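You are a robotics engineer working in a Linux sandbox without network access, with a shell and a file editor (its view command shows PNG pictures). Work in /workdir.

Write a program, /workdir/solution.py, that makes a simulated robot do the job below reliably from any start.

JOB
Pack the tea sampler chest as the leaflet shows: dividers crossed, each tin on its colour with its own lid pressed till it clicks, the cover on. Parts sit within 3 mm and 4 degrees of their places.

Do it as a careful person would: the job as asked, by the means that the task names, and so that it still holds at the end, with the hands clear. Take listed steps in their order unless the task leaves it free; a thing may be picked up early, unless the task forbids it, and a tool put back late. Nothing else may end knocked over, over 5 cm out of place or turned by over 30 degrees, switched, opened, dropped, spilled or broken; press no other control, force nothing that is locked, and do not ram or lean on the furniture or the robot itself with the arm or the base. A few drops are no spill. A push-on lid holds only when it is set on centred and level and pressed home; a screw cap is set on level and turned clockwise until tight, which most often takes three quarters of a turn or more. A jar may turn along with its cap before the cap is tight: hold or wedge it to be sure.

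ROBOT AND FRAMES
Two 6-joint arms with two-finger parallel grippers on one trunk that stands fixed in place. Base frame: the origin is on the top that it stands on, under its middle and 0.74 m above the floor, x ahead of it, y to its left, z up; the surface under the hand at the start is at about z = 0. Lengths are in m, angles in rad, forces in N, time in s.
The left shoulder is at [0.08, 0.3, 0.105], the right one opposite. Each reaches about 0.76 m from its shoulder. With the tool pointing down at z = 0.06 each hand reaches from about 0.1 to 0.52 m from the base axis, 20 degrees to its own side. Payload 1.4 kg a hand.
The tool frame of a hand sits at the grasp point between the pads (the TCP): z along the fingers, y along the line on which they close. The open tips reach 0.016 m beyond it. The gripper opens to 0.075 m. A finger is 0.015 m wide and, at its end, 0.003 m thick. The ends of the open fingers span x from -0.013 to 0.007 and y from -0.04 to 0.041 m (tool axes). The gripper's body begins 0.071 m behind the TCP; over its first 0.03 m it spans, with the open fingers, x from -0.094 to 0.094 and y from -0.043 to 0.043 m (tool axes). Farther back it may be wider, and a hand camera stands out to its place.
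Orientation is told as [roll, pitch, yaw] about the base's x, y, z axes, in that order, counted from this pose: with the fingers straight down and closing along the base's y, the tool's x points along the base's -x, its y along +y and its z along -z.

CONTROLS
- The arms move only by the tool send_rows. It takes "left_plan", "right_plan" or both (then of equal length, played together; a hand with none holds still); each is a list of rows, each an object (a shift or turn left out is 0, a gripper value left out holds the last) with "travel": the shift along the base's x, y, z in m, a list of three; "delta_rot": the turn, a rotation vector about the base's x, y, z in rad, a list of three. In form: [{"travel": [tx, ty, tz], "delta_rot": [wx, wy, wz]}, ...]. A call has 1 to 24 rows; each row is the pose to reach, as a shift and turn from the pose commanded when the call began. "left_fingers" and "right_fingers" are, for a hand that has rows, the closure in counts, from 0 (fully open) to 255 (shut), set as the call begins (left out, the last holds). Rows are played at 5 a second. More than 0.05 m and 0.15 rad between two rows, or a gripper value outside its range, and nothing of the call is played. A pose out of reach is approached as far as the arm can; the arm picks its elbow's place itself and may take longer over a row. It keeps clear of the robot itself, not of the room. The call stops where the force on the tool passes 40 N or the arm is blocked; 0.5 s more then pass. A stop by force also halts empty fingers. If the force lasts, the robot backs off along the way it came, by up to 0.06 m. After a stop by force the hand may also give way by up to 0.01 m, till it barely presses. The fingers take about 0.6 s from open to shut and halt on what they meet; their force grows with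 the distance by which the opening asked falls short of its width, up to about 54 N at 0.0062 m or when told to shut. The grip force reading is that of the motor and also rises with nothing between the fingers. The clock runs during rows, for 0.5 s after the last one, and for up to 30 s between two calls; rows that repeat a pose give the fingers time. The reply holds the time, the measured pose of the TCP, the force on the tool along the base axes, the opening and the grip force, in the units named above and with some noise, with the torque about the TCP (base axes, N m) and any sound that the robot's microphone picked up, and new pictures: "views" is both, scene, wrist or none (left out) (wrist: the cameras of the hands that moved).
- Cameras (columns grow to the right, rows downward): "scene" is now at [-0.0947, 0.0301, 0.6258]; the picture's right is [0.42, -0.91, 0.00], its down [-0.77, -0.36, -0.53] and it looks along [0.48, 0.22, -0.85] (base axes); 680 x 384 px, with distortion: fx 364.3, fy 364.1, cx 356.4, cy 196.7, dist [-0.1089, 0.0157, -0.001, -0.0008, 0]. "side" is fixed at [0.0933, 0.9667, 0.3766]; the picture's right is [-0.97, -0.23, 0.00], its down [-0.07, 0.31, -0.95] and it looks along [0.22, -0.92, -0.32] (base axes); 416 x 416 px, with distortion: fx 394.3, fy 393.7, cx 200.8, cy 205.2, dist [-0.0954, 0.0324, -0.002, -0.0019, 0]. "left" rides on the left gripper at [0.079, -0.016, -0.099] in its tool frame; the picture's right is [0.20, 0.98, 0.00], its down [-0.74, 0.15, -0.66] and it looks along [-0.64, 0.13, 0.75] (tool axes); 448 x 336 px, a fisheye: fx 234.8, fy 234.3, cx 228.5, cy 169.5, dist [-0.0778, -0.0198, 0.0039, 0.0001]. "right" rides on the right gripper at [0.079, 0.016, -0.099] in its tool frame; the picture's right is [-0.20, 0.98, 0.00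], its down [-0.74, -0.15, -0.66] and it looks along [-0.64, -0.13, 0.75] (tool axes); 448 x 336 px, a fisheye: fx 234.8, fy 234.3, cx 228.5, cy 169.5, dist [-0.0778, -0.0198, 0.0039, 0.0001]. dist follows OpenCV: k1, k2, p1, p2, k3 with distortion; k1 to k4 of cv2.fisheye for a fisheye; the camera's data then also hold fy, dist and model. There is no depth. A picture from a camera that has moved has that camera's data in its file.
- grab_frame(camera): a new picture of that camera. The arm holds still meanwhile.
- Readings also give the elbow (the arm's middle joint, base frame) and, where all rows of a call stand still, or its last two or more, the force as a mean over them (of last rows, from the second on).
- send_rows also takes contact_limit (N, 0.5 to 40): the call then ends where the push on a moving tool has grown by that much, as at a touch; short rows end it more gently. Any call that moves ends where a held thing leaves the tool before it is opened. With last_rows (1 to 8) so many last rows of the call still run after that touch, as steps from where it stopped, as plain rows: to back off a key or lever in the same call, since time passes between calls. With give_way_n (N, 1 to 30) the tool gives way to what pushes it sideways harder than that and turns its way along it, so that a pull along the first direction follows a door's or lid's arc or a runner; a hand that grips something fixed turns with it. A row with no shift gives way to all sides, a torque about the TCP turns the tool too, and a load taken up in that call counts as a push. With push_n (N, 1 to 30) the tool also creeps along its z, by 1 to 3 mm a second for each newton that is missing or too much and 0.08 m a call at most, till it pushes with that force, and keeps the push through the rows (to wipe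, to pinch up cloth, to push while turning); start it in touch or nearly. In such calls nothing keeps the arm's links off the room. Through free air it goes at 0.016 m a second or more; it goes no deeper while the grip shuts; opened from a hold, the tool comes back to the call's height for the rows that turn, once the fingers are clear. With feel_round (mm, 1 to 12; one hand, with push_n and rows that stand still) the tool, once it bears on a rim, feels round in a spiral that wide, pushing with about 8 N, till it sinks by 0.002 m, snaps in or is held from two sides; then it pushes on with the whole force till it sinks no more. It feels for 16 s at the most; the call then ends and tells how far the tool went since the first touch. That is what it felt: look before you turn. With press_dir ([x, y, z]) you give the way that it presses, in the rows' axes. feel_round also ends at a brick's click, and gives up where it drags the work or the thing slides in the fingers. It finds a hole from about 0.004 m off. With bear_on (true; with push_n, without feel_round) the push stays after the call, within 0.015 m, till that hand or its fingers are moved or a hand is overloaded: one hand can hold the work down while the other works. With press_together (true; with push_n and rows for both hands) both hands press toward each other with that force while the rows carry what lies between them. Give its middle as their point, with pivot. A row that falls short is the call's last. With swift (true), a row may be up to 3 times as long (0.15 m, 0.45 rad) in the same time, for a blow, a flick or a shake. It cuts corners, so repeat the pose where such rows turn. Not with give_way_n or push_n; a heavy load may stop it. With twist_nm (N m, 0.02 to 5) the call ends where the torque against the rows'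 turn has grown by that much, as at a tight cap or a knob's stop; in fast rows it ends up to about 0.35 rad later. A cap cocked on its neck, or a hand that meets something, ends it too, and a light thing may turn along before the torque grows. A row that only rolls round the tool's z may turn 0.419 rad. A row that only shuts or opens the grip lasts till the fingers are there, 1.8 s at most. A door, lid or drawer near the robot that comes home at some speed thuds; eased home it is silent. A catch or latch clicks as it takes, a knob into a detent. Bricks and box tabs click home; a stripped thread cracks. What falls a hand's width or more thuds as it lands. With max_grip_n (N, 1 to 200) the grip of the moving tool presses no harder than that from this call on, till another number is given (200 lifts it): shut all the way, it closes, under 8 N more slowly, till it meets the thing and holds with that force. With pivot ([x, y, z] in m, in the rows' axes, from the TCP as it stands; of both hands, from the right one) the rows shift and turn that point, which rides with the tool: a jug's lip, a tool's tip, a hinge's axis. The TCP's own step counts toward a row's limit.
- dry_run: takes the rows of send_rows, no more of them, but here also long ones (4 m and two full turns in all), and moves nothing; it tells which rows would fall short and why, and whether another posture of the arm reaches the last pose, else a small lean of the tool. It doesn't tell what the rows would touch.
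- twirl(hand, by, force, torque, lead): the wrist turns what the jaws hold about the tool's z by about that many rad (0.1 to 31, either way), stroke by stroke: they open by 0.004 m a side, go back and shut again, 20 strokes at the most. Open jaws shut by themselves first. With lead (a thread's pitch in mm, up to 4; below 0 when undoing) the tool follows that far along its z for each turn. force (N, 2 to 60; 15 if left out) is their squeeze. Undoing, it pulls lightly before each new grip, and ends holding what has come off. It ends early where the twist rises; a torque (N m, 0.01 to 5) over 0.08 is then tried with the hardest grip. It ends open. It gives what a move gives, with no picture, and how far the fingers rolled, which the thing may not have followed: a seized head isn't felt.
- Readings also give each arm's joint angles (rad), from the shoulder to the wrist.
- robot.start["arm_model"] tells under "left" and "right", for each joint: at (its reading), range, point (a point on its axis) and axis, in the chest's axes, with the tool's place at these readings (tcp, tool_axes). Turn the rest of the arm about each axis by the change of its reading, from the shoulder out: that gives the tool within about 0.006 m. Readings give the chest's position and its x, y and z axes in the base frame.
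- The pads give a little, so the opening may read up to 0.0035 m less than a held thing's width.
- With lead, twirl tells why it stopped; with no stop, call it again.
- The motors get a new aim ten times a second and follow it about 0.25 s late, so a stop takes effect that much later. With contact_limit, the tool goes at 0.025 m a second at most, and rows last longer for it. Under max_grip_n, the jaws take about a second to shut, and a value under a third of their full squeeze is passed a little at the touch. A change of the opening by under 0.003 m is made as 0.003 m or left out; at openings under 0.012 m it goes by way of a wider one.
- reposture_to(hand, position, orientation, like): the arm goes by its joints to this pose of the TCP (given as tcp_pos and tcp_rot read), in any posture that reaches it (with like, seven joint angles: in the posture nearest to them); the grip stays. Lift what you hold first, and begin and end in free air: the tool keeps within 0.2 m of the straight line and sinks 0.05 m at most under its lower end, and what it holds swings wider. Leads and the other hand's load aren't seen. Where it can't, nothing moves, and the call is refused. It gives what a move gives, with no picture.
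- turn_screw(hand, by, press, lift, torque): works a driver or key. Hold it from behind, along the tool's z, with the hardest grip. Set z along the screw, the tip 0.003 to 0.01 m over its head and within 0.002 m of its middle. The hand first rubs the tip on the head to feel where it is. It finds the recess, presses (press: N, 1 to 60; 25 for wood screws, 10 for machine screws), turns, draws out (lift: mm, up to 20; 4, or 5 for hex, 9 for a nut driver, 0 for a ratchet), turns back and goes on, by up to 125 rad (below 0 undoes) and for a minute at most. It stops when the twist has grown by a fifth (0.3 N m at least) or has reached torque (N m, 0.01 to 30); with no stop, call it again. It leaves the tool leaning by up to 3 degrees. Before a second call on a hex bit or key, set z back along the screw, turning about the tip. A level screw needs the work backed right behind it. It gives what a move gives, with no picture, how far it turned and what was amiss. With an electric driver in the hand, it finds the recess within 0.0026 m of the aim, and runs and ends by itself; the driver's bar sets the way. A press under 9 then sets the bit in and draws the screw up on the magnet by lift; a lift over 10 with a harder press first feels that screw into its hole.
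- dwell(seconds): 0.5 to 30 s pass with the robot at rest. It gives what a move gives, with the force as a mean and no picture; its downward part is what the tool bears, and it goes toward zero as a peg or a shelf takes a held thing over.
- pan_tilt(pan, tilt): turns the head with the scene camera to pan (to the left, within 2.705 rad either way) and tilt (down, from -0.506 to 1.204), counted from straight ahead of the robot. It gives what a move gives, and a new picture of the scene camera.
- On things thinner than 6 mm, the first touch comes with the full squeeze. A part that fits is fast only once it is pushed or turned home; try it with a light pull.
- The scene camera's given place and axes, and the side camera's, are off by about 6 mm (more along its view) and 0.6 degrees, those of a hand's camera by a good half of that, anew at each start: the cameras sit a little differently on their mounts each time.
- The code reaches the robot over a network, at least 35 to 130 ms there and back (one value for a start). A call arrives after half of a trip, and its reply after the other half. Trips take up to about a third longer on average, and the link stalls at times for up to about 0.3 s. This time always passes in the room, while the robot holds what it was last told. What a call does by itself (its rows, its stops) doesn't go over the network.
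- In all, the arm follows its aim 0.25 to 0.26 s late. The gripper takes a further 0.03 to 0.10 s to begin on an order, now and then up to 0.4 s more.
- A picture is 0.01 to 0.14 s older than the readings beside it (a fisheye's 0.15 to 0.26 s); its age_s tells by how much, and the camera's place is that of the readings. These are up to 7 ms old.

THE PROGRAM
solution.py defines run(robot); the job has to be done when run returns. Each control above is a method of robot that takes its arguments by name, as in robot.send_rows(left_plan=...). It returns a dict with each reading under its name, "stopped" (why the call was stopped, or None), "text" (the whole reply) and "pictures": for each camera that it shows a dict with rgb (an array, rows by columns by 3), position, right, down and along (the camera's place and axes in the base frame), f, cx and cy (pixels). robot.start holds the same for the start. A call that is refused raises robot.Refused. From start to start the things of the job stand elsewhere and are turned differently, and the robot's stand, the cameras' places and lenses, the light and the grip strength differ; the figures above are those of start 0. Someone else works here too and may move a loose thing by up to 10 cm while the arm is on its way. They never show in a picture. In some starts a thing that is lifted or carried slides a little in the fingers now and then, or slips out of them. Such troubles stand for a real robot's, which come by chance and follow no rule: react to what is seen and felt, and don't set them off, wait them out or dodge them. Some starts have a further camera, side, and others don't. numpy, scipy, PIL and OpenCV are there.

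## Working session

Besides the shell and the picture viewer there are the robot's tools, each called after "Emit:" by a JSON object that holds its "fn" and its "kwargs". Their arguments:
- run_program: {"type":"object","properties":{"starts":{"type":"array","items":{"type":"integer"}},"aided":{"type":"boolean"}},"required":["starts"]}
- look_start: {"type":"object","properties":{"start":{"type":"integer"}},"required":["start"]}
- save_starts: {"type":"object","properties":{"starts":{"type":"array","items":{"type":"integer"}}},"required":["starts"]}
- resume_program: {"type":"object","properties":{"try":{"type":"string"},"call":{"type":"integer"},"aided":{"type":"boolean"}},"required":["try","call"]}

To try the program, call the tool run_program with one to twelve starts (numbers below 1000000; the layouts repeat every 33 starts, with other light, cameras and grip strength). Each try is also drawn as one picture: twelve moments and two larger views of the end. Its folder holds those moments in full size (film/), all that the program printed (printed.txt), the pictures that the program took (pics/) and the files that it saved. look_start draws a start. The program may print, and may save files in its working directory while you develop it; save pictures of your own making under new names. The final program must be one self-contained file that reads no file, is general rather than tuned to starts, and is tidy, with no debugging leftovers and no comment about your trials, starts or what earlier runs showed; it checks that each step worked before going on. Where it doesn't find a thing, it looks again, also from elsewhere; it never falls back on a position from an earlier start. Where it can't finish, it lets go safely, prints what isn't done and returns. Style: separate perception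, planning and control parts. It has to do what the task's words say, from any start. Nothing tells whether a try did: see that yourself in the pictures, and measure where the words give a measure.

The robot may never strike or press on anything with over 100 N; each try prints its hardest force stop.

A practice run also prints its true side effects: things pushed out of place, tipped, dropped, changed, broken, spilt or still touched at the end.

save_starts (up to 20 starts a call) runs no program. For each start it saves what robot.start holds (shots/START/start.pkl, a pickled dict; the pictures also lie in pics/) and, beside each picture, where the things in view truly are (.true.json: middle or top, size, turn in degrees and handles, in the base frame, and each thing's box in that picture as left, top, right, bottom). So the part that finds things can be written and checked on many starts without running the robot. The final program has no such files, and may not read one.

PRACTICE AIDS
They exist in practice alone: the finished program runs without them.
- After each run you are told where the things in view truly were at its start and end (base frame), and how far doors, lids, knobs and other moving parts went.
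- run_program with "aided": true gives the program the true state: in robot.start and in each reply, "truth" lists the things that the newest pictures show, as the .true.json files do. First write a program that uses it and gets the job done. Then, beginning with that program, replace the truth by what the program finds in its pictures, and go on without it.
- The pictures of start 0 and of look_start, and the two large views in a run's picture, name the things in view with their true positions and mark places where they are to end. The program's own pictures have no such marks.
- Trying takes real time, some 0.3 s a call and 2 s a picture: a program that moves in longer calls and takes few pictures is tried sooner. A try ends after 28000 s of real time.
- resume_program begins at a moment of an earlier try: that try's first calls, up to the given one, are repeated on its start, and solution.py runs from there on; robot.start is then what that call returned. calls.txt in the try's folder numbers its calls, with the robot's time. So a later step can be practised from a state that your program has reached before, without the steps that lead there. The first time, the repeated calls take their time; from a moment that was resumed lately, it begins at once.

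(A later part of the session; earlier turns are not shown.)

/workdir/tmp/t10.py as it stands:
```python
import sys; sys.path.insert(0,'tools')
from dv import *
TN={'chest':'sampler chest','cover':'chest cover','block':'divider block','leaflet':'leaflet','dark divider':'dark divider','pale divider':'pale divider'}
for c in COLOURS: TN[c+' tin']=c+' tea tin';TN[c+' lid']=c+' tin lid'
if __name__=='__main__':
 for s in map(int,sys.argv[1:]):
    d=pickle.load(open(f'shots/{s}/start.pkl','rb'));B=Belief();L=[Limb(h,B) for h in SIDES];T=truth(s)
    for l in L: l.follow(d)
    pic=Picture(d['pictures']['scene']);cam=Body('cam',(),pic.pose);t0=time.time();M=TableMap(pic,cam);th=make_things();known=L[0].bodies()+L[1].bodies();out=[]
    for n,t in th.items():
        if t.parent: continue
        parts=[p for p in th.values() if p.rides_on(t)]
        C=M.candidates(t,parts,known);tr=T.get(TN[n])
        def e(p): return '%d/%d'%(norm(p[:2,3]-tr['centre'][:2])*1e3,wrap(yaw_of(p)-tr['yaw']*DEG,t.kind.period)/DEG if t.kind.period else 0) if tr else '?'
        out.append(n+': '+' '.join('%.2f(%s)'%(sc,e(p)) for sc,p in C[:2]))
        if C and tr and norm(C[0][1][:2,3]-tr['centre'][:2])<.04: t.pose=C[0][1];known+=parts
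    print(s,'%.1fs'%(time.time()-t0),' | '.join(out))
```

```bash
cd /workdir; cat src/c_vision.py; cat tools/build.py; cat tmp/p8.py
```

```text
# ======================================================================================
# Perception: pictures, colours and the fitting of models to edges
# ======================================================================================

# Log colours against the table top: red over green, blue over green, brightness; then how
# widely the hue and the brightness stray.
MATERIALS = {
    "table": (0.0, 0.0, -0.1, 0.05, 0.35), "hidden": (0.0, 0.0, -1.0, 0.3, 1.0),
    "finger": (0.02, 0.02, -0.95, 0.06, 0.4), "paper": (0.04, -0.04, 0.25, 0.06, 0.3),
    "red": (0.95, -0.11, -0.7, 0.07, 0.4), "yellow": (0.26, -1.18, -0.4, 0.07, 0.4),
    "green": (-0.52, -0.46, -0.7, 0.08, 0.4), "blue": (-0.44, 0.47, -0.6, 0.08, 0.4),
    "red label": (0.7, -0.09, -0.68, 0.08, 0.55), "yellow label": (0.24, -0.92, -0.55, 0.08, 0.55),
    "green label": (-0.38, -0.34, -0.75, 0.09, 0.55), "blue label": (-0.3, 0.37, -0.65, 0.09, 0.55),
    "wood": (0.41, -0.31, -0.85, 0.06, 0.5), "floor": (0.43, -0.36, -0.85, 0.06, 0.45),
    "block": (0.28, -0.36, -0.6, 0.06, 0.4), "pale": (0.2, -0.37, -0.3, 0.06, 0.4),
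    "dark": (0.23, -0.16, -1.1, 0.1, 0.55), "brass": (0.29, -1.05, -0.8, 0.1, 0.6),
    "glass": (0.0, 0.01, -0.4, 0.08, 0.35), "steel": (0.03, -0.04, -0.2, 0.1, 0.5),
    "tea": (0.12, -0.04, -0.98, 0.07, 0.35), "print": (0.26, -0.23, -0.65, 0.07, 0.6),
}
MATERIAL_INDEX = {name: index for index, name in enumerate(MATERIALS)}
MATERIAL_TABLE = np.array(list(MATERIALS.values()), np.float32)
TABLE, HIDDEN = MATERIAL_INDEX["table"], MATERIAL_INDEX["hidden"]


def likeness(tones, material):
    """How well log colours suit a material (an index, or one per colour), from 0 to 1."""
    u, v, light, hue_spread, light_spread = np.moveaxis(MATERIAL_TABLE[material], -1, 0)
    strength = np.hypot(u, v)
    cos, sin = np.cos(np.arctan2(v, u)), np.sin(np.arctan2(v, u))
    along = np.arcsinh((tones[..., 0] * cos + tones[..., 1] * sin) / 0.12) - np.arcsinh(strength / 0.12)
    along = along * np.hypot(0.12, strength) / (hue_spread + 0.27 * strength)
    across = (tones[..., 1] * cos - tones[..., 0] * sin) / (hue_spread + 0.04 * strength)
    misfit = along ** 2 + across ** 2 + ((tones[..., 2] - light) / light_spread) ** 2
    return (1 + misfit / 8) ** -4


class Picture:
    """One camera picture with its lens, its stated pose and its white balance."""

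    def __init__(self, shot):
        self.rgb = np.asarray(shot["rgb"], np.float32)
        self.focal = np.array([shot["f"], shot.get("fy", shot["f"])])
        self.centre = np.array([shot["cx"], shot["cy"]])
        self.dist = np.r_[shot.get("dist", []), np.zeros(5)][:5]
        self.fisheye = shot.get("model") == "fisheye"
        axes = np.array([shot["right"], shot["down"], shot["along"]], float).T
        self.pose = rigid(Rotation.from_matrix(axes).as_matrix(), shot["position"])
        logs = np.log(self.rgb[::3, ::3].reshape(-1, 3) + 6)
        logs = logs[logs.mean(1) > np.percentile(logs.mean(1), 35)]
        casts = logs - logs.mean(1, keepdims=True)
        cast = np.zeros(3)
        for width in (0.15, 0.08, 0.05):
            grey = np.abs(casts - cast).max(1) < width
            cast = np.median(casts[grey], 0) if grey.any() else cast
        self.white = (cast + np.percentile(logs[grey].mean(1) if grey.any() else logs, 35)).astype(np.float32)

    def tones(self, rgb):
        logs = np.log(np.maximum(rgb, 0) + 6) - self.white
        return np.stack([logs[..., 0] - logs[..., 1], logs[..., 2] - logs[..., 1], logs.mean(-1)], -1)

    def project(self, points):
        """Pixels of points that are given in the camera's frame."""
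        k = self.dist
        if self.fisheye:
            radius = norm(points[..., :2]) + 1e-12
            angle = np.minimum(np.arctan2(radius, points[..., 2]), 1.6)
            square = angle ** 2
            scale = angle * (1 + square * (k[0] + square * (k[1] + square * (k[2] + square * k[3])))) / radius
            return points[..., :2] * scale[..., None] * self.focal + self.centre
        flat = points[..., :2] / np.maximum(points[..., 2:], 1e-3)
        x, y, square = flat[..., 0], flat[..., 1], np.minimum((flat ** 2).sum(-1), 2.5)
        skew = np.stack([2 * k[2] * x * y + k[3] * (square + 2 * x * x),
                         2 * k[3] * x * y + k[2] * (square + 2 * y * y)], -1) * (square < 2.5)[..., None]
        scale = 1 + square * (k[0] + square * (k[1] + square * k[4]))
        return (flat * scale[..., None] + skew) * self.focal + self.centre

    def shows(self, pixels, border=3):
        height, width = self.rgb.shape[:2]
        inside = ((pixels > border) & (pixels < [width - 1 - border, height - 1 - border])).all(-1)
        if self.fisheye:
            inside &= norm(pixels - self.centre) < 0.95 * self.focal[0] - border
        return inside

    def sample(self, pixels, image=None):
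        pixels = pixels.astype(np.float32)
        return cv2.remap(self.rgb if image is None else image, pixels[..., 0], pixels[..., 1],
                         cv2.INTER_LINEAR, borderMode=cv2.BORDER_REPLICATE)


def cast_rays(bodies, camera, rays):
    """For rays in the camera's frame: the distance, material, body, solid and upward part of
    the normal of the first thing that each meets."""
    count = len(rays)
    depth, material = np.full(count, np.inf), np.full(count, TABLE)
    owner, part, facing_up = np.full(count, -1), np.full(count, -1), np.ones(count)
    for index, body in enumerate(bodies):
        world = body.world()
        view = inverse(world) @ camera
        eye, local = view[:3, 3], rays @ view[:3, :3].T
        offset = body.middle - eye
        near = np.flatnonzero(offset @ offset - np.maximum(local @ offset, 0) ** 2 < body.size ** 2)
        for number, solid in enumerate(body.solids if len(near) else ()):
            reach, normals = solid.hit(eye, local[near])
            first = reach < depth[near]
            chosen, normals = near[first], normals[first]
            depth[chosen], owner[chosen], part[chosen] = reach[first], index, number
            material[chosen] = np.where(abs(normals[:, 2]) > 0.9, MATERIAL_INDEX[solid.ends], MATERIAL_INDEX[solid.material])
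            facing_up[chosen] = normals @ world[2, :3]
    return depth, material, owner, part, facing_up


class Outline:
    """The edges of some bodies that a camera should see, with the materials on both their sides."""

    SIDE_STEP = 1.6

    def __init__(self, picture, camera, bodies, wanted):
        self.picture, self.camera, self.bodies = picture, camera, bodies
        rows = []
        for body in wanted:
            view = inverse(camera.world()) @ body.world()
            for number, solid in enumerate(body.solids):
                points, tangents = solid.edges(inverse(view)[:3, 3])
                rows.append(np.c_[carry(view, points), tangents @ view[:3, :3].T,
                                  np.tile([bodies.index(body), number], (len(points), 1))])
        rows = np.vstack(rows)
        across = np.cross(unit(rows[:, :3]), rows[:, 3:6])
        keep = picture.shows(picture.project(rows[:, :3]), 4) & (rows[:, 2] > 0.01) & (norm(across) > 0.25)
        points, across, owner, part = rows[keep, :3], unit(across[keep]), *rows[keep, 6:].T.astype(int)
        rays, distance = unit(points), norm(points)
        step = across * self.SIDE_STEP / picture.focal[0]
        cast = cast_rays(bodies, camera.world(), unit(np.vstack([rays - step, rays + step, rays])))
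        depth, material, met, met_part, facing_up = (np.reshape(values, (3, -1)) for values in cast)
        own = (met[:2] == owner) & (met_part[:2] == part)
        covered = (depth[:2] < distance - 4 * MM) & (met[:2] != owner)
        contrast = norm((MATERIAL_TABLE[material[0], :3] - MATERIAL_TABLE[material[1], :3]) * [1, 1, 0.5])
        brighter = np.where(contrast < 0.15, np.round(facing_up[1] - facing_up[0]), 0)
        crease = (brighter != 0) & own.all(0) & (material[0] == MATERIAL_INDEX["wood"])
        keep = ((depth[2] > distance - 1.2 * MM) & own.any(0) & ~covered.any(0)
                & (material[:2] != HIDDEN).all(0) & ((contrast >= 0.15) | crease))
        self.points, self.owner = points[keep], owner[keep]
        self.material, self.brighter, self.behind = material[:2, keep], brighter[keep], (met[:2] != owner)[:, keep]
        self.bleed = np.clip(2 * (MATERIAL_TABLE[self.material[0], 2] - MATERIAL_TABLE[self.material[1], 2]), -1, 1)
        self.plainness = np.clip(contrast[keep] / 0.55, 0.5, 1) ** 2
        self.pixels = picture.project(self.points)
        slopes = np.stack([picture.project(self.points + 1e-5 * axis) - self.pixels for axis in np.eye(3)], -1) / 1e-5
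        along = unit(np.einsum("nij,nj->ni", slopes, np.cross(across[keep], rays[keep])))
        self.normals = np.c_[along[:, 1], -along[:, 0]]
        self.normals *= np.sign(np.einsum("ni,nij,nj->n", self.normals, slopes, across[keep]))[:, None]
        self.pull = np.einsum("ni,nij->nj", self.normals, slopes)

    def jacobian(self, coordinates):
        """How many pixels each edge point moves along its normal for each (node, axis)."""
        twists, eye = {}, inverse(self.camera.world())
        for node in {node for node, _ in coordinates}:
            moves = np.array([body.rides_on(node) for body in self.bodies])[self.owner] * 1.0 - self.camera.rides_on(node)
            twists[node] = np.zeros((len(self.points), 6))
            if moves.any():
                frame = eye @ node.world()
                lever = np.cross(self.points - frame[:3, 3], self.pull)
                twists[node] = moves[:, None] * np.c_[self.pull @ frame[:3, :3], lever @ frame[:3, :3]]
        return np.stack([twists[node][:, axis] for node, axis in coordinates], 1)

    def search(self, reach):
        """Offsets along the normals, and how much each looks like the expected edge."""
        offsets = np.arange(-reach - 3, reach + 3.01, 0.5)
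        line = self.pixels[:, None] + self.normals[:, None] * offsets[:, None]
        along = np.c_[-self.normals[:, 1], self.normals[:, 0]][:, None]
        profile = np.mean([self.picture.sample(line + k * along) for k in (-1, 0, 1)], axis=0)
        slope = norm(gaussian_filter1d(profile, 1.2, axis=1, order=1))
        smooth = self.picture.tones(uniform_filter1d(profile, 3, axis=1))
        sides = smooth[:, 2:-10], smooth[:, 10:-2]
        own = [likeness(sides[k], self.material[k][:, None]) for k in (0, 1)]
        swapped = [likeness(sides[k], self.material[1 - k][:, None]) for k in (0, 1)]
        for k in (0, 1):
            unlike = 0.3 * (1 - swapped[k] / (own[1 - k] + 1e-6))
            own[k] = np.where(self.behind[k][:, None], np.maximum(own[k], unlike), own[k])
        fit = np.sqrt(own[0] * own[1])
        told = own[0] * own[1] / (own[0] * own[1] + own[0] * swapped[1] + swapped[0] * own[1] + 1e-9)
        shading = np.clip((sides[1][..., 2] - sides[0][..., 2]) * self.brighter[:, None] / 0.3, 0, 1)
        change = norm(sides[1] - sides[0])
        match = np.sqrt(fit) * np.where(self.brighter[:, None] != 0, 0.7 * shading, np.clip(2.5 * told - 0.7, 0, 1))
        left, middle, right = slope[:, 5:-7], slope[:, 6:-6], slope[:, 7:-5]
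        peak = (middle >= left) & (middle > right) & self.picture.shows(line[:, 6:-6])
        fine = 0.25 * (right - left) / np.maximum(2 * middle - left - right, 1e-6)
        score = peak * match * np.clip(change / 0.25, 0, 1) * middle / maximum_filter1d(middle, 7, axis=1).clip(1e-6)
        return offsets[6:-6] + peak * fine, score


def on_top(spread, pose):
    """A spread along the axes of a level top, as it is along those of a thing that rests there."""
    return spread[[2, 1, 0, 5, 4, 3]] if on_its_side(pose) else spread


def loose(x=0.0, y=0.0, z=0.0, roll=0.0, pitch=0.0, yaw=0.0):
    """Standard deviations along a node's own axes, given in millimetres and degrees."""
    return np.r_[np.array([x, y, z]) * MM, np.array([roll, pitch, yaw]) * DEG]


class Belief:
    """One joint Gaussian over the errors of all poses that are not exactly known."""

    def __init__(self):
        self.coordinates = []
        self.covariance = np.zeros((0, 0))

    def reset(self, node, spread=np.zeros(6)):
        """Forgets what was known of the node's pose and gives it a new uncertainty."""
        keep = [index for index, (owner, _) in enumerate(self.coordinates) if owner is not node]
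        axes = np.flatnonzero(spread)
        self.coordinates = [self.coordinates[index] for index in keep] + [(node, axis) for axis in axes]
        self.covariance = block_diag(self.covariance[np.ix_(keep, keep)], np.diag(spread[axes] ** 2))

    def blur(self, node, spread, frame=np.eye(4)):
        """Adds uncertainty along and about the axes of a frame that rides on the node."""
        axes, lever = frame[:3, :3], np.cross(frame[:3, 3], frame[:3, :3].T).T
        twists = np.block([[axes, lever], [0 * axes, axes]]) * spread
        growth = np.array([twists[axis] * (owner is node) for owner, axis in self.coordinates])
        self.covariance = self.covariance + growth @ growth.T

    def tie(self, followers, leaders, slopes):
        """Makes the errors of some nodes follow those of others."""
        rows, columns = ([owner in nodes for owner, _ in self.coordinates] for nodes in (followers, leaders))
        mixing = np.eye(len(self.coordinates))
        mixing[np.ix_(rows, columns)] = slopes
        self.covariance = mixing @ self.covariance @ mixing.T

    def poses(self):
        return {node: node.pose for node, _ in self.coordinates}

    def move(self, origins, errors):
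        twists = {node: np.zeros(6) for node in origins}
        for (node, axis), error in zip(self.coordinates, errors):
            twists[node][axis] = error
        for node, twist in twists.items():
            node.pose = origins[node] @ from_twist(twist)


@dataclass
class Fit:
    """How many edge points of a body were expected in a picture, and how many were found;
    faint edges count for less."""
    expected: float = 0.0
    found: float = 0.0
    accepted: bool = False

    @property
    def share(self):
        return self.found / max(self.expected, 1)


def best_guess(slopes, score):
    """A coarse search, over the likely errors, for the best match of all edge points."""
    generator = np.random.default_rng(0)
    chosen = generator.permutation(len(score))[:350]
    axes = np.linalg.svd(slopes[chosen], full_matrices=False)[2][:6]
    slopes, score = slopes[chosen] @ axes.T, score[chosen]
    size, middle = len(axes), score.shape[1] // 2
    mean, spread = np.zeros(size), 1.3 * np.eye(size)
    for blur in (7, 5, 4, 3, 2.5, 2):
        soft = gaussian_filter1d(maximum_filter1d(score, 3, axis=1), blur, axis=1, mode="constant") * blur
        soft = np.pad(np.minimum(soft, 1.2), ((0, 0), (1, 1)))
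        steps = mean + generator.standard_normal((700, size)) @ spread.T
        steps[0], steps[1] = 0, mean
        index = np.clip(np.rint(2 * steps @ slopes.T).astype(int) + middle + 1, 0, soft.shape[1] - 1)
        merit = soft[np.arange(len(soft)), index].mean(1) - 0.004 * (steps ** 2).sum(1)
        elite = steps[np.argsort(-merit)[:40]]
        mean = elite[:15].mean(0)
        spread = np.linalg.cholesky(np.atleast_2d(np.cov(elite.T)) + 1e-5 * np.eye(size))
    return mean @ axes


def fit_edges(picture, camera, bodies, wanted, belief, least_share=0.6):
    """Corrects the belief so that the edges of the wanted bodies lie on the picture's; if too
    few of them are found there, everything stays as it was."""
    origins, root = belief.poses(), np.linalg.cholesky(belief.covariance)
    state, fit = np.zeros(len(root)), Fit()
    for stage in range(3):
        outline = Outline(picture, camera, bodies, wanted)
        count = len(outline.points)
        if count < 20:
            belief.move(origins, 0 * state)
            return Fit()
        slopes = outline.jacobian(belief.coordinates) @ root
        reach = (int(np.clip(3.5 * norm(slopes).mean() + 2, 4, 30)), 4, 3)[stage]
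        offsets, score = outline.search(reach)
        step = np.r_[best_guess(slopes, score) if reach > 4 else 0 * state, 0]
        # One more unknown: blur lets the bright side of each edge bleed into the dark one.
        slopes, state, rows = np.c_[slopes, 0.35 * outline.bleed], np.r_[state, 0], np.arange(count)
        for width in (2.5, 2.0, 1.5, 1.2, 1.0) if stage < 2 else (1.5, 1.0, 0.8, 0.7, 0.7):
            misses = offsets - (slopes @ step)[:, None]
            merit = score / (1 + (misses / width) ** 2) ** 2
            best = merit.argmax(1)
            weight, miss = merit[rows, best] * min(1.5, 200 / count), misses[rows, best]
            information = slopes.T @ (slopes * weight[:, None]) + np.eye(len(state))
            step = step + np.linalg.solve(information, slopes.T @ (weight * miss) - state - step)
        state = (state + step)[:-1]
        belief.move(origins, root @ state)
    matched = (score[rows, best] > 0.15) & (np.abs(miss) < 1.0)
    fit.expected, fit.found = outline.plainness.sum(), outline.plainness[matched].sum()
    fit.accepted = fit.share >= least_share and norm(state) < 6
    fit.debug, fit.strain = (outline, matched, miss, weight), norm(state)  # DEV
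    if fit.accepted:
        belief.covariance = root @ np.linalg.inv(information)[:-1, :-1] @ root.T
    else:
        belief.move(origins, 0 * state)
    return fit


class TableMap:
    """A picture laid flat on the table top, in which things are sought by their colours."""

    CELL, CORNER, SHAPE = 3 * MM, np.array([-0.15, -0.81]), (480, 540)

    def __init__(self, picture, camera):
        self.camera = camera.world()
        self.rays = self._rays(np.indices(self.SHAPE).transpose(1, 2, 0))
        pixels = picture.project(self.rays)
        self.seen = picture.shows(pixels) & (self.rays[..., 2] > 0.1)
        self.tones = picture.tones(picture.sample(pixels))
        self.layers = {}

    def _rays(self, cells):
        spots = cells * self.CELL + self.CORNER
        return unit(carry(inverse(self.camera), np.concatenate([spots, 0 * spots[..., :1]], -1)))

    def _layer(self, material, width=1):
        if (material, width) not in self.layers:
            layer = (likeness(self.tones, material) * self.seen).astype(np.float32)
            self.layers[material, width] = cv2.blur(layer, (width, width))
        return self.layers[material, width]

    def _seeds(self, thing, known, count):
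        """Cells where much of the thing's main colour lies that no known body accounts for."""
        evidence = self._layer(MATERIAL_INDEX[thing.solids[0].material])
        cells = evidence > 0.2
        cells[cells] = cast_rays(known, self.camera, self.rays[cells])[2] < 0
        width = int(1.2 * thing.size / self.CELL)
        evidence = cv2.blur(evidence * cells, (width, width))
        seeds = []
        while len(seeds) < count and evidence.max() > 0.012:
            seeds.append(np.array(np.unravel_index(evidence.argmax(), self.SHAPE)))
            cv2.circle(evidence, seeds[-1][::-1].tolist(), int(0.9 * width), 0, -1)
        return seeds

    def _match(self, thing, parts, seed, posture, period):
        """The score and pose of the best match of the thing's colours near a seed."""
        generator = np.random.default_rng(0)
        stride = max(1, int(thing.size / 16 / self.CELL))
        eye, shrink = self.camera[:3, 3], 1 - thing.middle[2] / self.camera[2, 3]
        centre = eye[:2] + (seed * self.CELL + self.CORNER - eye[:2]) * shrink
        half = int((thing.size + norm(centre - eye[:2]) / eye[2] * thing.middle[2]) / shrink / self.CELL / stride) + 2
        cells = seed + (np.indices((2 * half + 1,) * 2).reshape(2, -1).T - half) * stride
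        rays, slides = self._rays(cells), (np.indices((25, 25)).reshape(2, -1).T - 12) * stride
        best = 0.0, None
        for yaw in np.arange(0, period + 1e-3, 10 * DEG):
            thing.pose = upright(*centre, 0, yaw) @ posture
            depth, material = cast_rays(parts, self.camera, rays)[:2]
            shown = (material != TABLE) & (material != HIDDEN)
            if shown.sum() <= 4 * (material == HIDDEN).sum():
                continue
            near = cv2.dilate(shown.reshape(2 * half + 1, -1).astype(np.uint8), np.ones((5, 5), np.uint8)).ravel() > 0
            gain = np.where(shown, eye[2] / -(rays @ self.camera[2, :3] * depth), 1 / shrink)
            score, total = 0, 0
            for index in np.unique(material[shown]):
                unlike = near & (likeness(MATERIAL_TABLE[:, :3], index) < 0.3)[material]
                weight = (material == index).sum() ** 0.4
                total += weight
                for sign, mask in ((1, material == index), (-1, unlike)):
                    chosen = generator.permutation(np.flatnonzero(mask))[:70]
                    if len(chosen):
                        spots = (cells[chosen] + slides[:, None] * gain[chosen, None]).astype(np.float32)
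                        values = cv2.remap(self._layer(index, stride), spots[..., 1], spots[..., 0], cv2.INTER_NEAREST)
                        score = score + sign * weight * values.mean(1)
            if score.max() / total > best[0]:
                best = score.max() / total, upright(*(centre + slides[score.argmax()] * self.CELL), 0, yaw) @ posture
        return best

    def candidates(self, thing, parts, known):
        """Likely poses of a thing, with the parts that ride on it, the best first."""
        pose = thing.pose
        seeds = self._seeds(thing, known, 3 if thing.kind.period else 6)
        matches = [self._match(thing, parts, seed, *posture) for seed in seeds for posture in thing.postures()]
        thing.pose = pose
        return sorted((match for match in matches if match[0] > 0.1), key=lambda match: -match[0])


import glob,sys,re
def source(dev=True):
    s=''.join(open(f).read() for f in sorted(glob.glob('/workdir/src/[a-y]_*.py')))
    if not dev: s=''.join(l for l in s.splitlines(True) if '# DEV' not in l)
    return s.rstrip()+'\n'+('\n\n'+open('/workdir/tools/devlog.py').read() if dev else '')
if __name__=='__main__':
    mode=sys.argv[1] if len(sys.argv)>1 else 'dev'
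    if mode=='final': open('/workdir/solution.py','w').write(source(False))
    else: open('/workdir/solution.py','w').write(source()+''.join('\n\n'+open(f).read() for f in sys.argv[1:]))
from p1 import *
W=world(20);P=Planner(W);steps=packing_order(W.things)
o,seat=steps[0];o.parent,o.pose=seat.parent,seat.pose
t,seat=steps[1];side='left';K=W.limbs[side].kinematics
for tilt in (40,45,50,55,60):
  for slide in (-.018,-.028,-.037,-.045,-.056):
    hold=stance((slide,0,.02+.006*np.sin(tilt*DEG)),0,tilt*DEG);out=[]
    for pose,w in ((t.world(),open_width(t)),(seat.world(),release_width(t))):
      for a in (0,np.pi):
        low=pose@turn(2,a)@hold
        rs=[P.room(side,raised(low,h)) for h in (0,.02,.047)]
        if rs[0]>0: out.append('room %s gap %.1f'%(np.round(rs,2),P.gaps(side,low,w,t).min()/MM))
      out.append('|')
    print(tilt,slide,*out)
```

```bash
cd /workdir; python3 tools/build.py; python3 -c "import solution"; cp -r src tmp/src_ctx9_start; cat tools/devlog.py; cat tmp/p1.py; cat tmp/s1.py
```

```text
import pickle, time, traceback
np.set_printoptions(precision=1, suppress=True, linewidth=170)
LOG = {'looks': [], 'calls': [], 'lines': []}
def say(*a):
    s = ' '.join(str(x) for x in a); LOG['lines'].append('[%d/%d] ' % (len(LOG['calls']), len(LOG['looks'])) + s)
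def nodes_of(W):
    N = dict(W.things); N['hc'] = W.head_camera; N['head'] = W.head_camera.parent
    for h, l in W.limbs.items():
        for i in range(6): N[f'{h}z{i}'] = l.zeros[i]; N[f'{h}l{i}'] = l.links[i]
        N[h + 'foot'] = l.foot; N[h + 'tool'] = l.tool; N[h + 'seat'] = l.camera.parent; N[h + 'f0'], N[h + 'f1'] = l.fingers
    return N
def snapshot(W):
    N = nodes_of(W); name = {id(v): k for k, v in N.items()}
    return dict(nodes={k: (v.pose.copy(), name.get(id(v.parent)), {a: b for a, b in vars(v).items() if isinstance(b, (bool, int))}) for k, v in N.items()},
                co=[(name[id(n)], int(a)) for n, a in W.belief.coordinates], cov=W.belief.covariance.copy(),
                limbs={h: (l.read, l.slack, l.width, l.command) for h, l in W.limbs.items()})
def restore(W, S):
    N = nodes_of(W)
    for k, (p, par, flags) in S['nodes'].items():
        N[k].pose = p; N[k].parent = N[par] if par else None; vars(N[k]).update(flags)
    for t in W.things.values():
        if t.clicked and t.parent is not None: p = t.pose; W.click(t); t.pose = p
    W.belief.coordinates = [(N[n], a) for n, a in S['co']]; W.belief.covariance = S['cov']
    for h, l in W.limbs.items(): l.read, l.slack, l.width, l.command = (S["limbs"][h] + (S["limbs"][h][0],))[:4]
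    return W
class Recorder:
    def __init__(s, robot): s.robot = robot; s.start = robot.start; s.Refused = robot.Refused; LOG['start'] = robot.start
    def __getattr__(s, name):
        def call(**kw):
            r = getattr(s.robot, name)(**kw); LOG['calls'].append((name, kw, r))
            extra = [l for l in r['text'].split('\n') if l and not l.startswith(('left_', 'right_', 'chest ', 'head pan', 't:', 'truth')) and 'joints allow' not in l]
            if extra and name != 'dry_run': say('      TEXT', ' | '.join(extra)[:400])
            return r
        return call
def short(n): return ''.join(w[0] for w in n.split()) if ' ' in n else n[:3]
TN = {'sampler chest': 'chest', 'chest cover': 'cover', 'divider block': 'block'}
def true_name(n): return TN.get(n, n.replace(' tea tin', ' tin').replace(' tin lid', ' lid'))
def compare(W, name):
    r = LOG['calls'][-1][2] if LOG['calls'] else LOG['start']
    T = {true_name(t['name']): t for t in r.get('truth', [])} if isinstance(r.get('truth'), list) else {true_name(t['name']): t for t in (r.get('truth') or {}).get('things', [])}
    if not T or name == 'scene' and len(r['pictures']) > 1: return
    LOG.setdefault('T', {}).update(T)
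    def err(n):
        t = W.things[n]; mid = {DIVIDER: .0165, TIN: .029, LID: .0075, COVER: .0345, CHEST: .021, BLOCK: .01}[t.kind]
        return (carry(t.world(), [0, 0, mid]) - LOG['T'][n]['centre']) / MM
    if 'chest' not in LOG['T'] or not W.things['chest'].known: return
    out = []
    for n in T:
        t = W.things.get(n)
        if t is None or not t.known or t.kind is LEAFLET: continue
        e = err(n) - err('chest') * (n != 'chest')
        if t.parent in [l.tool for l in W.limbs.values()] or norm(e) > 9 or T[n].get('tilt', 0) > 2:
            out.append('%s %s yaw %.0f tilt %.0f/%s' % (short(n), e, wrap(yaw_of(t.world()) - T[n]['yaw'] * DEG, t.kind.period) / DEG if t.kind.period else 0, lean_of(t.world()) / DEG, T[n].get('tilt')))
    if out: say('      truth', ' | '.join(out))
def hook():
    plain = World.observe
    def observe(W, name, shot, *a, **k):
        before = snapshot(W); v = plain(W, name, shot, *a, **k)
        LOG['looks'].append((name, shot, before, len(LOG['calls']), snapshot(W)))
        say('      look', name, ' '.join('%s%s%d/%d' % (short(t.name), '=' if f.accepted else '!', f.found, f.expected) for t, f in v.fits.items() if f.expected))
        compare(W, name)
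        return v
    World.observe = observe
    return plain
_run = run
def run(robot):
    plain = hook(); t0 = time.process_time()
    try: _run(Recorder(robot))
    except Exception: say(traceback.format_exc()); print(traceback.format_exc()[-600:])
    World.observe = plain; verdict(robot)
    open('notes.txt', 'w').write('\n'.join(LOG['lines']) + '\n'); pickle.dump(LOG, open('log.pkl', 'wb'))
    print('calls', len(LOG['calls']), 'looks', len(LOG['looks']), 'cpu %.0f' % (time.process_time() - t0), 't', LOG['calls'][-1][2].get('t'))
def verdict(robot):
    r = robot.grab_frame(camera='scene'); tr = r.get('truth'); tr = tr if isinstance(tr, list) else (tr or {}).get('things', [])
    T = {true_name(t['name']): t for t in tr}
    if 'chest' not in T: return
    C = upright(*T['chest']['centre'][:2], 0, T['chest']['yaw'] * DEG); out = []
    for c in COLOURS:
        t = T.get(c + ' lid') or T.get(c + ' tin')
        if t: out.append('%s %.1f' % (c[0], norm(carry(inverse(C), t['centre'])[:2] / MM - SPOTS[c])))
    print('tins off', *out)
import sys; sys.path[:0]=['tools','tmp']
from dv import *
from t10 import TN
REST={"left":(1.3,-.15,.1,-.45,0,0),"right":(0,-.75,.55,-.35,0,0)}
def pose_arm(W,side,q):
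    l=W.limbs[side];l.read=np.array(q,float)
    for link,ax,a in zip(l.links,Kinematics.AXES,q): link.pose=turn(ax,a)
def world(s):
    d=pickle.load(open(f'shots/{s}/start.pkl','rb'));W=World(d);T=truth(s)
    for n,t in W.things.items():
        t.known=True
        if t.parent is None:
            tr=T[TN[n]];t.pose=upright(*tr['centre'][:2],0,tr['yaw']*DEG)
    for h in SIDES: pose_arm(W,h,REST[h])
    return W
if __name__=='__main__':
 for s in map(int,sys.argv[1:]):
    W=world(s);P=Planner(W);out=[];t0=time.time()
    for thing,seat in packing_order(W.things):
        for leg in range(3):
            plan,target=P.transfer(thing,seat)
            if plan.side is None: out.append('%s:NONE'%thing.name);break
            h=plan.side;l=W.limbs[h];K=l.kinematics;low=thing.world()@plan.hold;flag=''
            r=P.route(h,raised(low,plan.rise),open_width(thing));flag+='' if r else '!a'
            pose_arm(W,h,K.solve(low));thing.attach(l.tool);pose_arm(W,h,K.solve(raised(low,plan.rise)))
            st=P.station(h,thing,target.world(),plan.hold,release_width(thing));low2=target.world()@turn(2,st.turn)@plan.hold
            r=P.route(h,raised(low2,st.rise),thing.kind.grip_width);flag+='' if r else '!b'
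            thing.parent,thing.pose=target.parent,target.pose;pose_arm(W,h,K.solve(raised(low2,st.rise)))
            r=P.route(h,K.forward(REST[h]),.075);flag+='' if r else '!c';pose_arm(W,h,REST[h])
            out.append('%s%s%d/%.0f%s%s'%(thing.name[0]+thing.name.split()[-1][0],h[0].upper(),round(180-lean_of(plan.hold)/DEG),plan.cost,'' if target is seat else '>',flag))
            if target is seat: break
    print(s,'%.0fs'%(time.time()-t0),' '.join(out),flush=True)
import glob,re,sys
for f in sorted(sum((glob.glob('/workdir/runs/%s*/notes.txt'%r) for r in sys.argv[1:]),[])):
    out=[];cur=None
    for l in open(f):
        m=re.match(r'\[\d+/\d+\] ((?:\w+ )?\w+) (left|right) (\d+) ([\d.]+) (\w+)',l)
        if m: cur=[''.join(w[0] for w in m[1].split())+m[2][0].upper()+m[3]+('>' if m[5]=='spot' else ''),0,'']; out.append(cur)
        if cur and re.search(r'\]   lower (26|2|4|5) ',l) and not (cur[0][1]=='t' and ' lower 4 ' in l): cur[1]+=1
        if cur and 'SETBACK' in l: cur[2]+='!'
    print(f.split('/')[-2][4:],' '.join(c[0]+('*%d'%c[1] if c[1]>1 else '')+c[2] for c in out))
```

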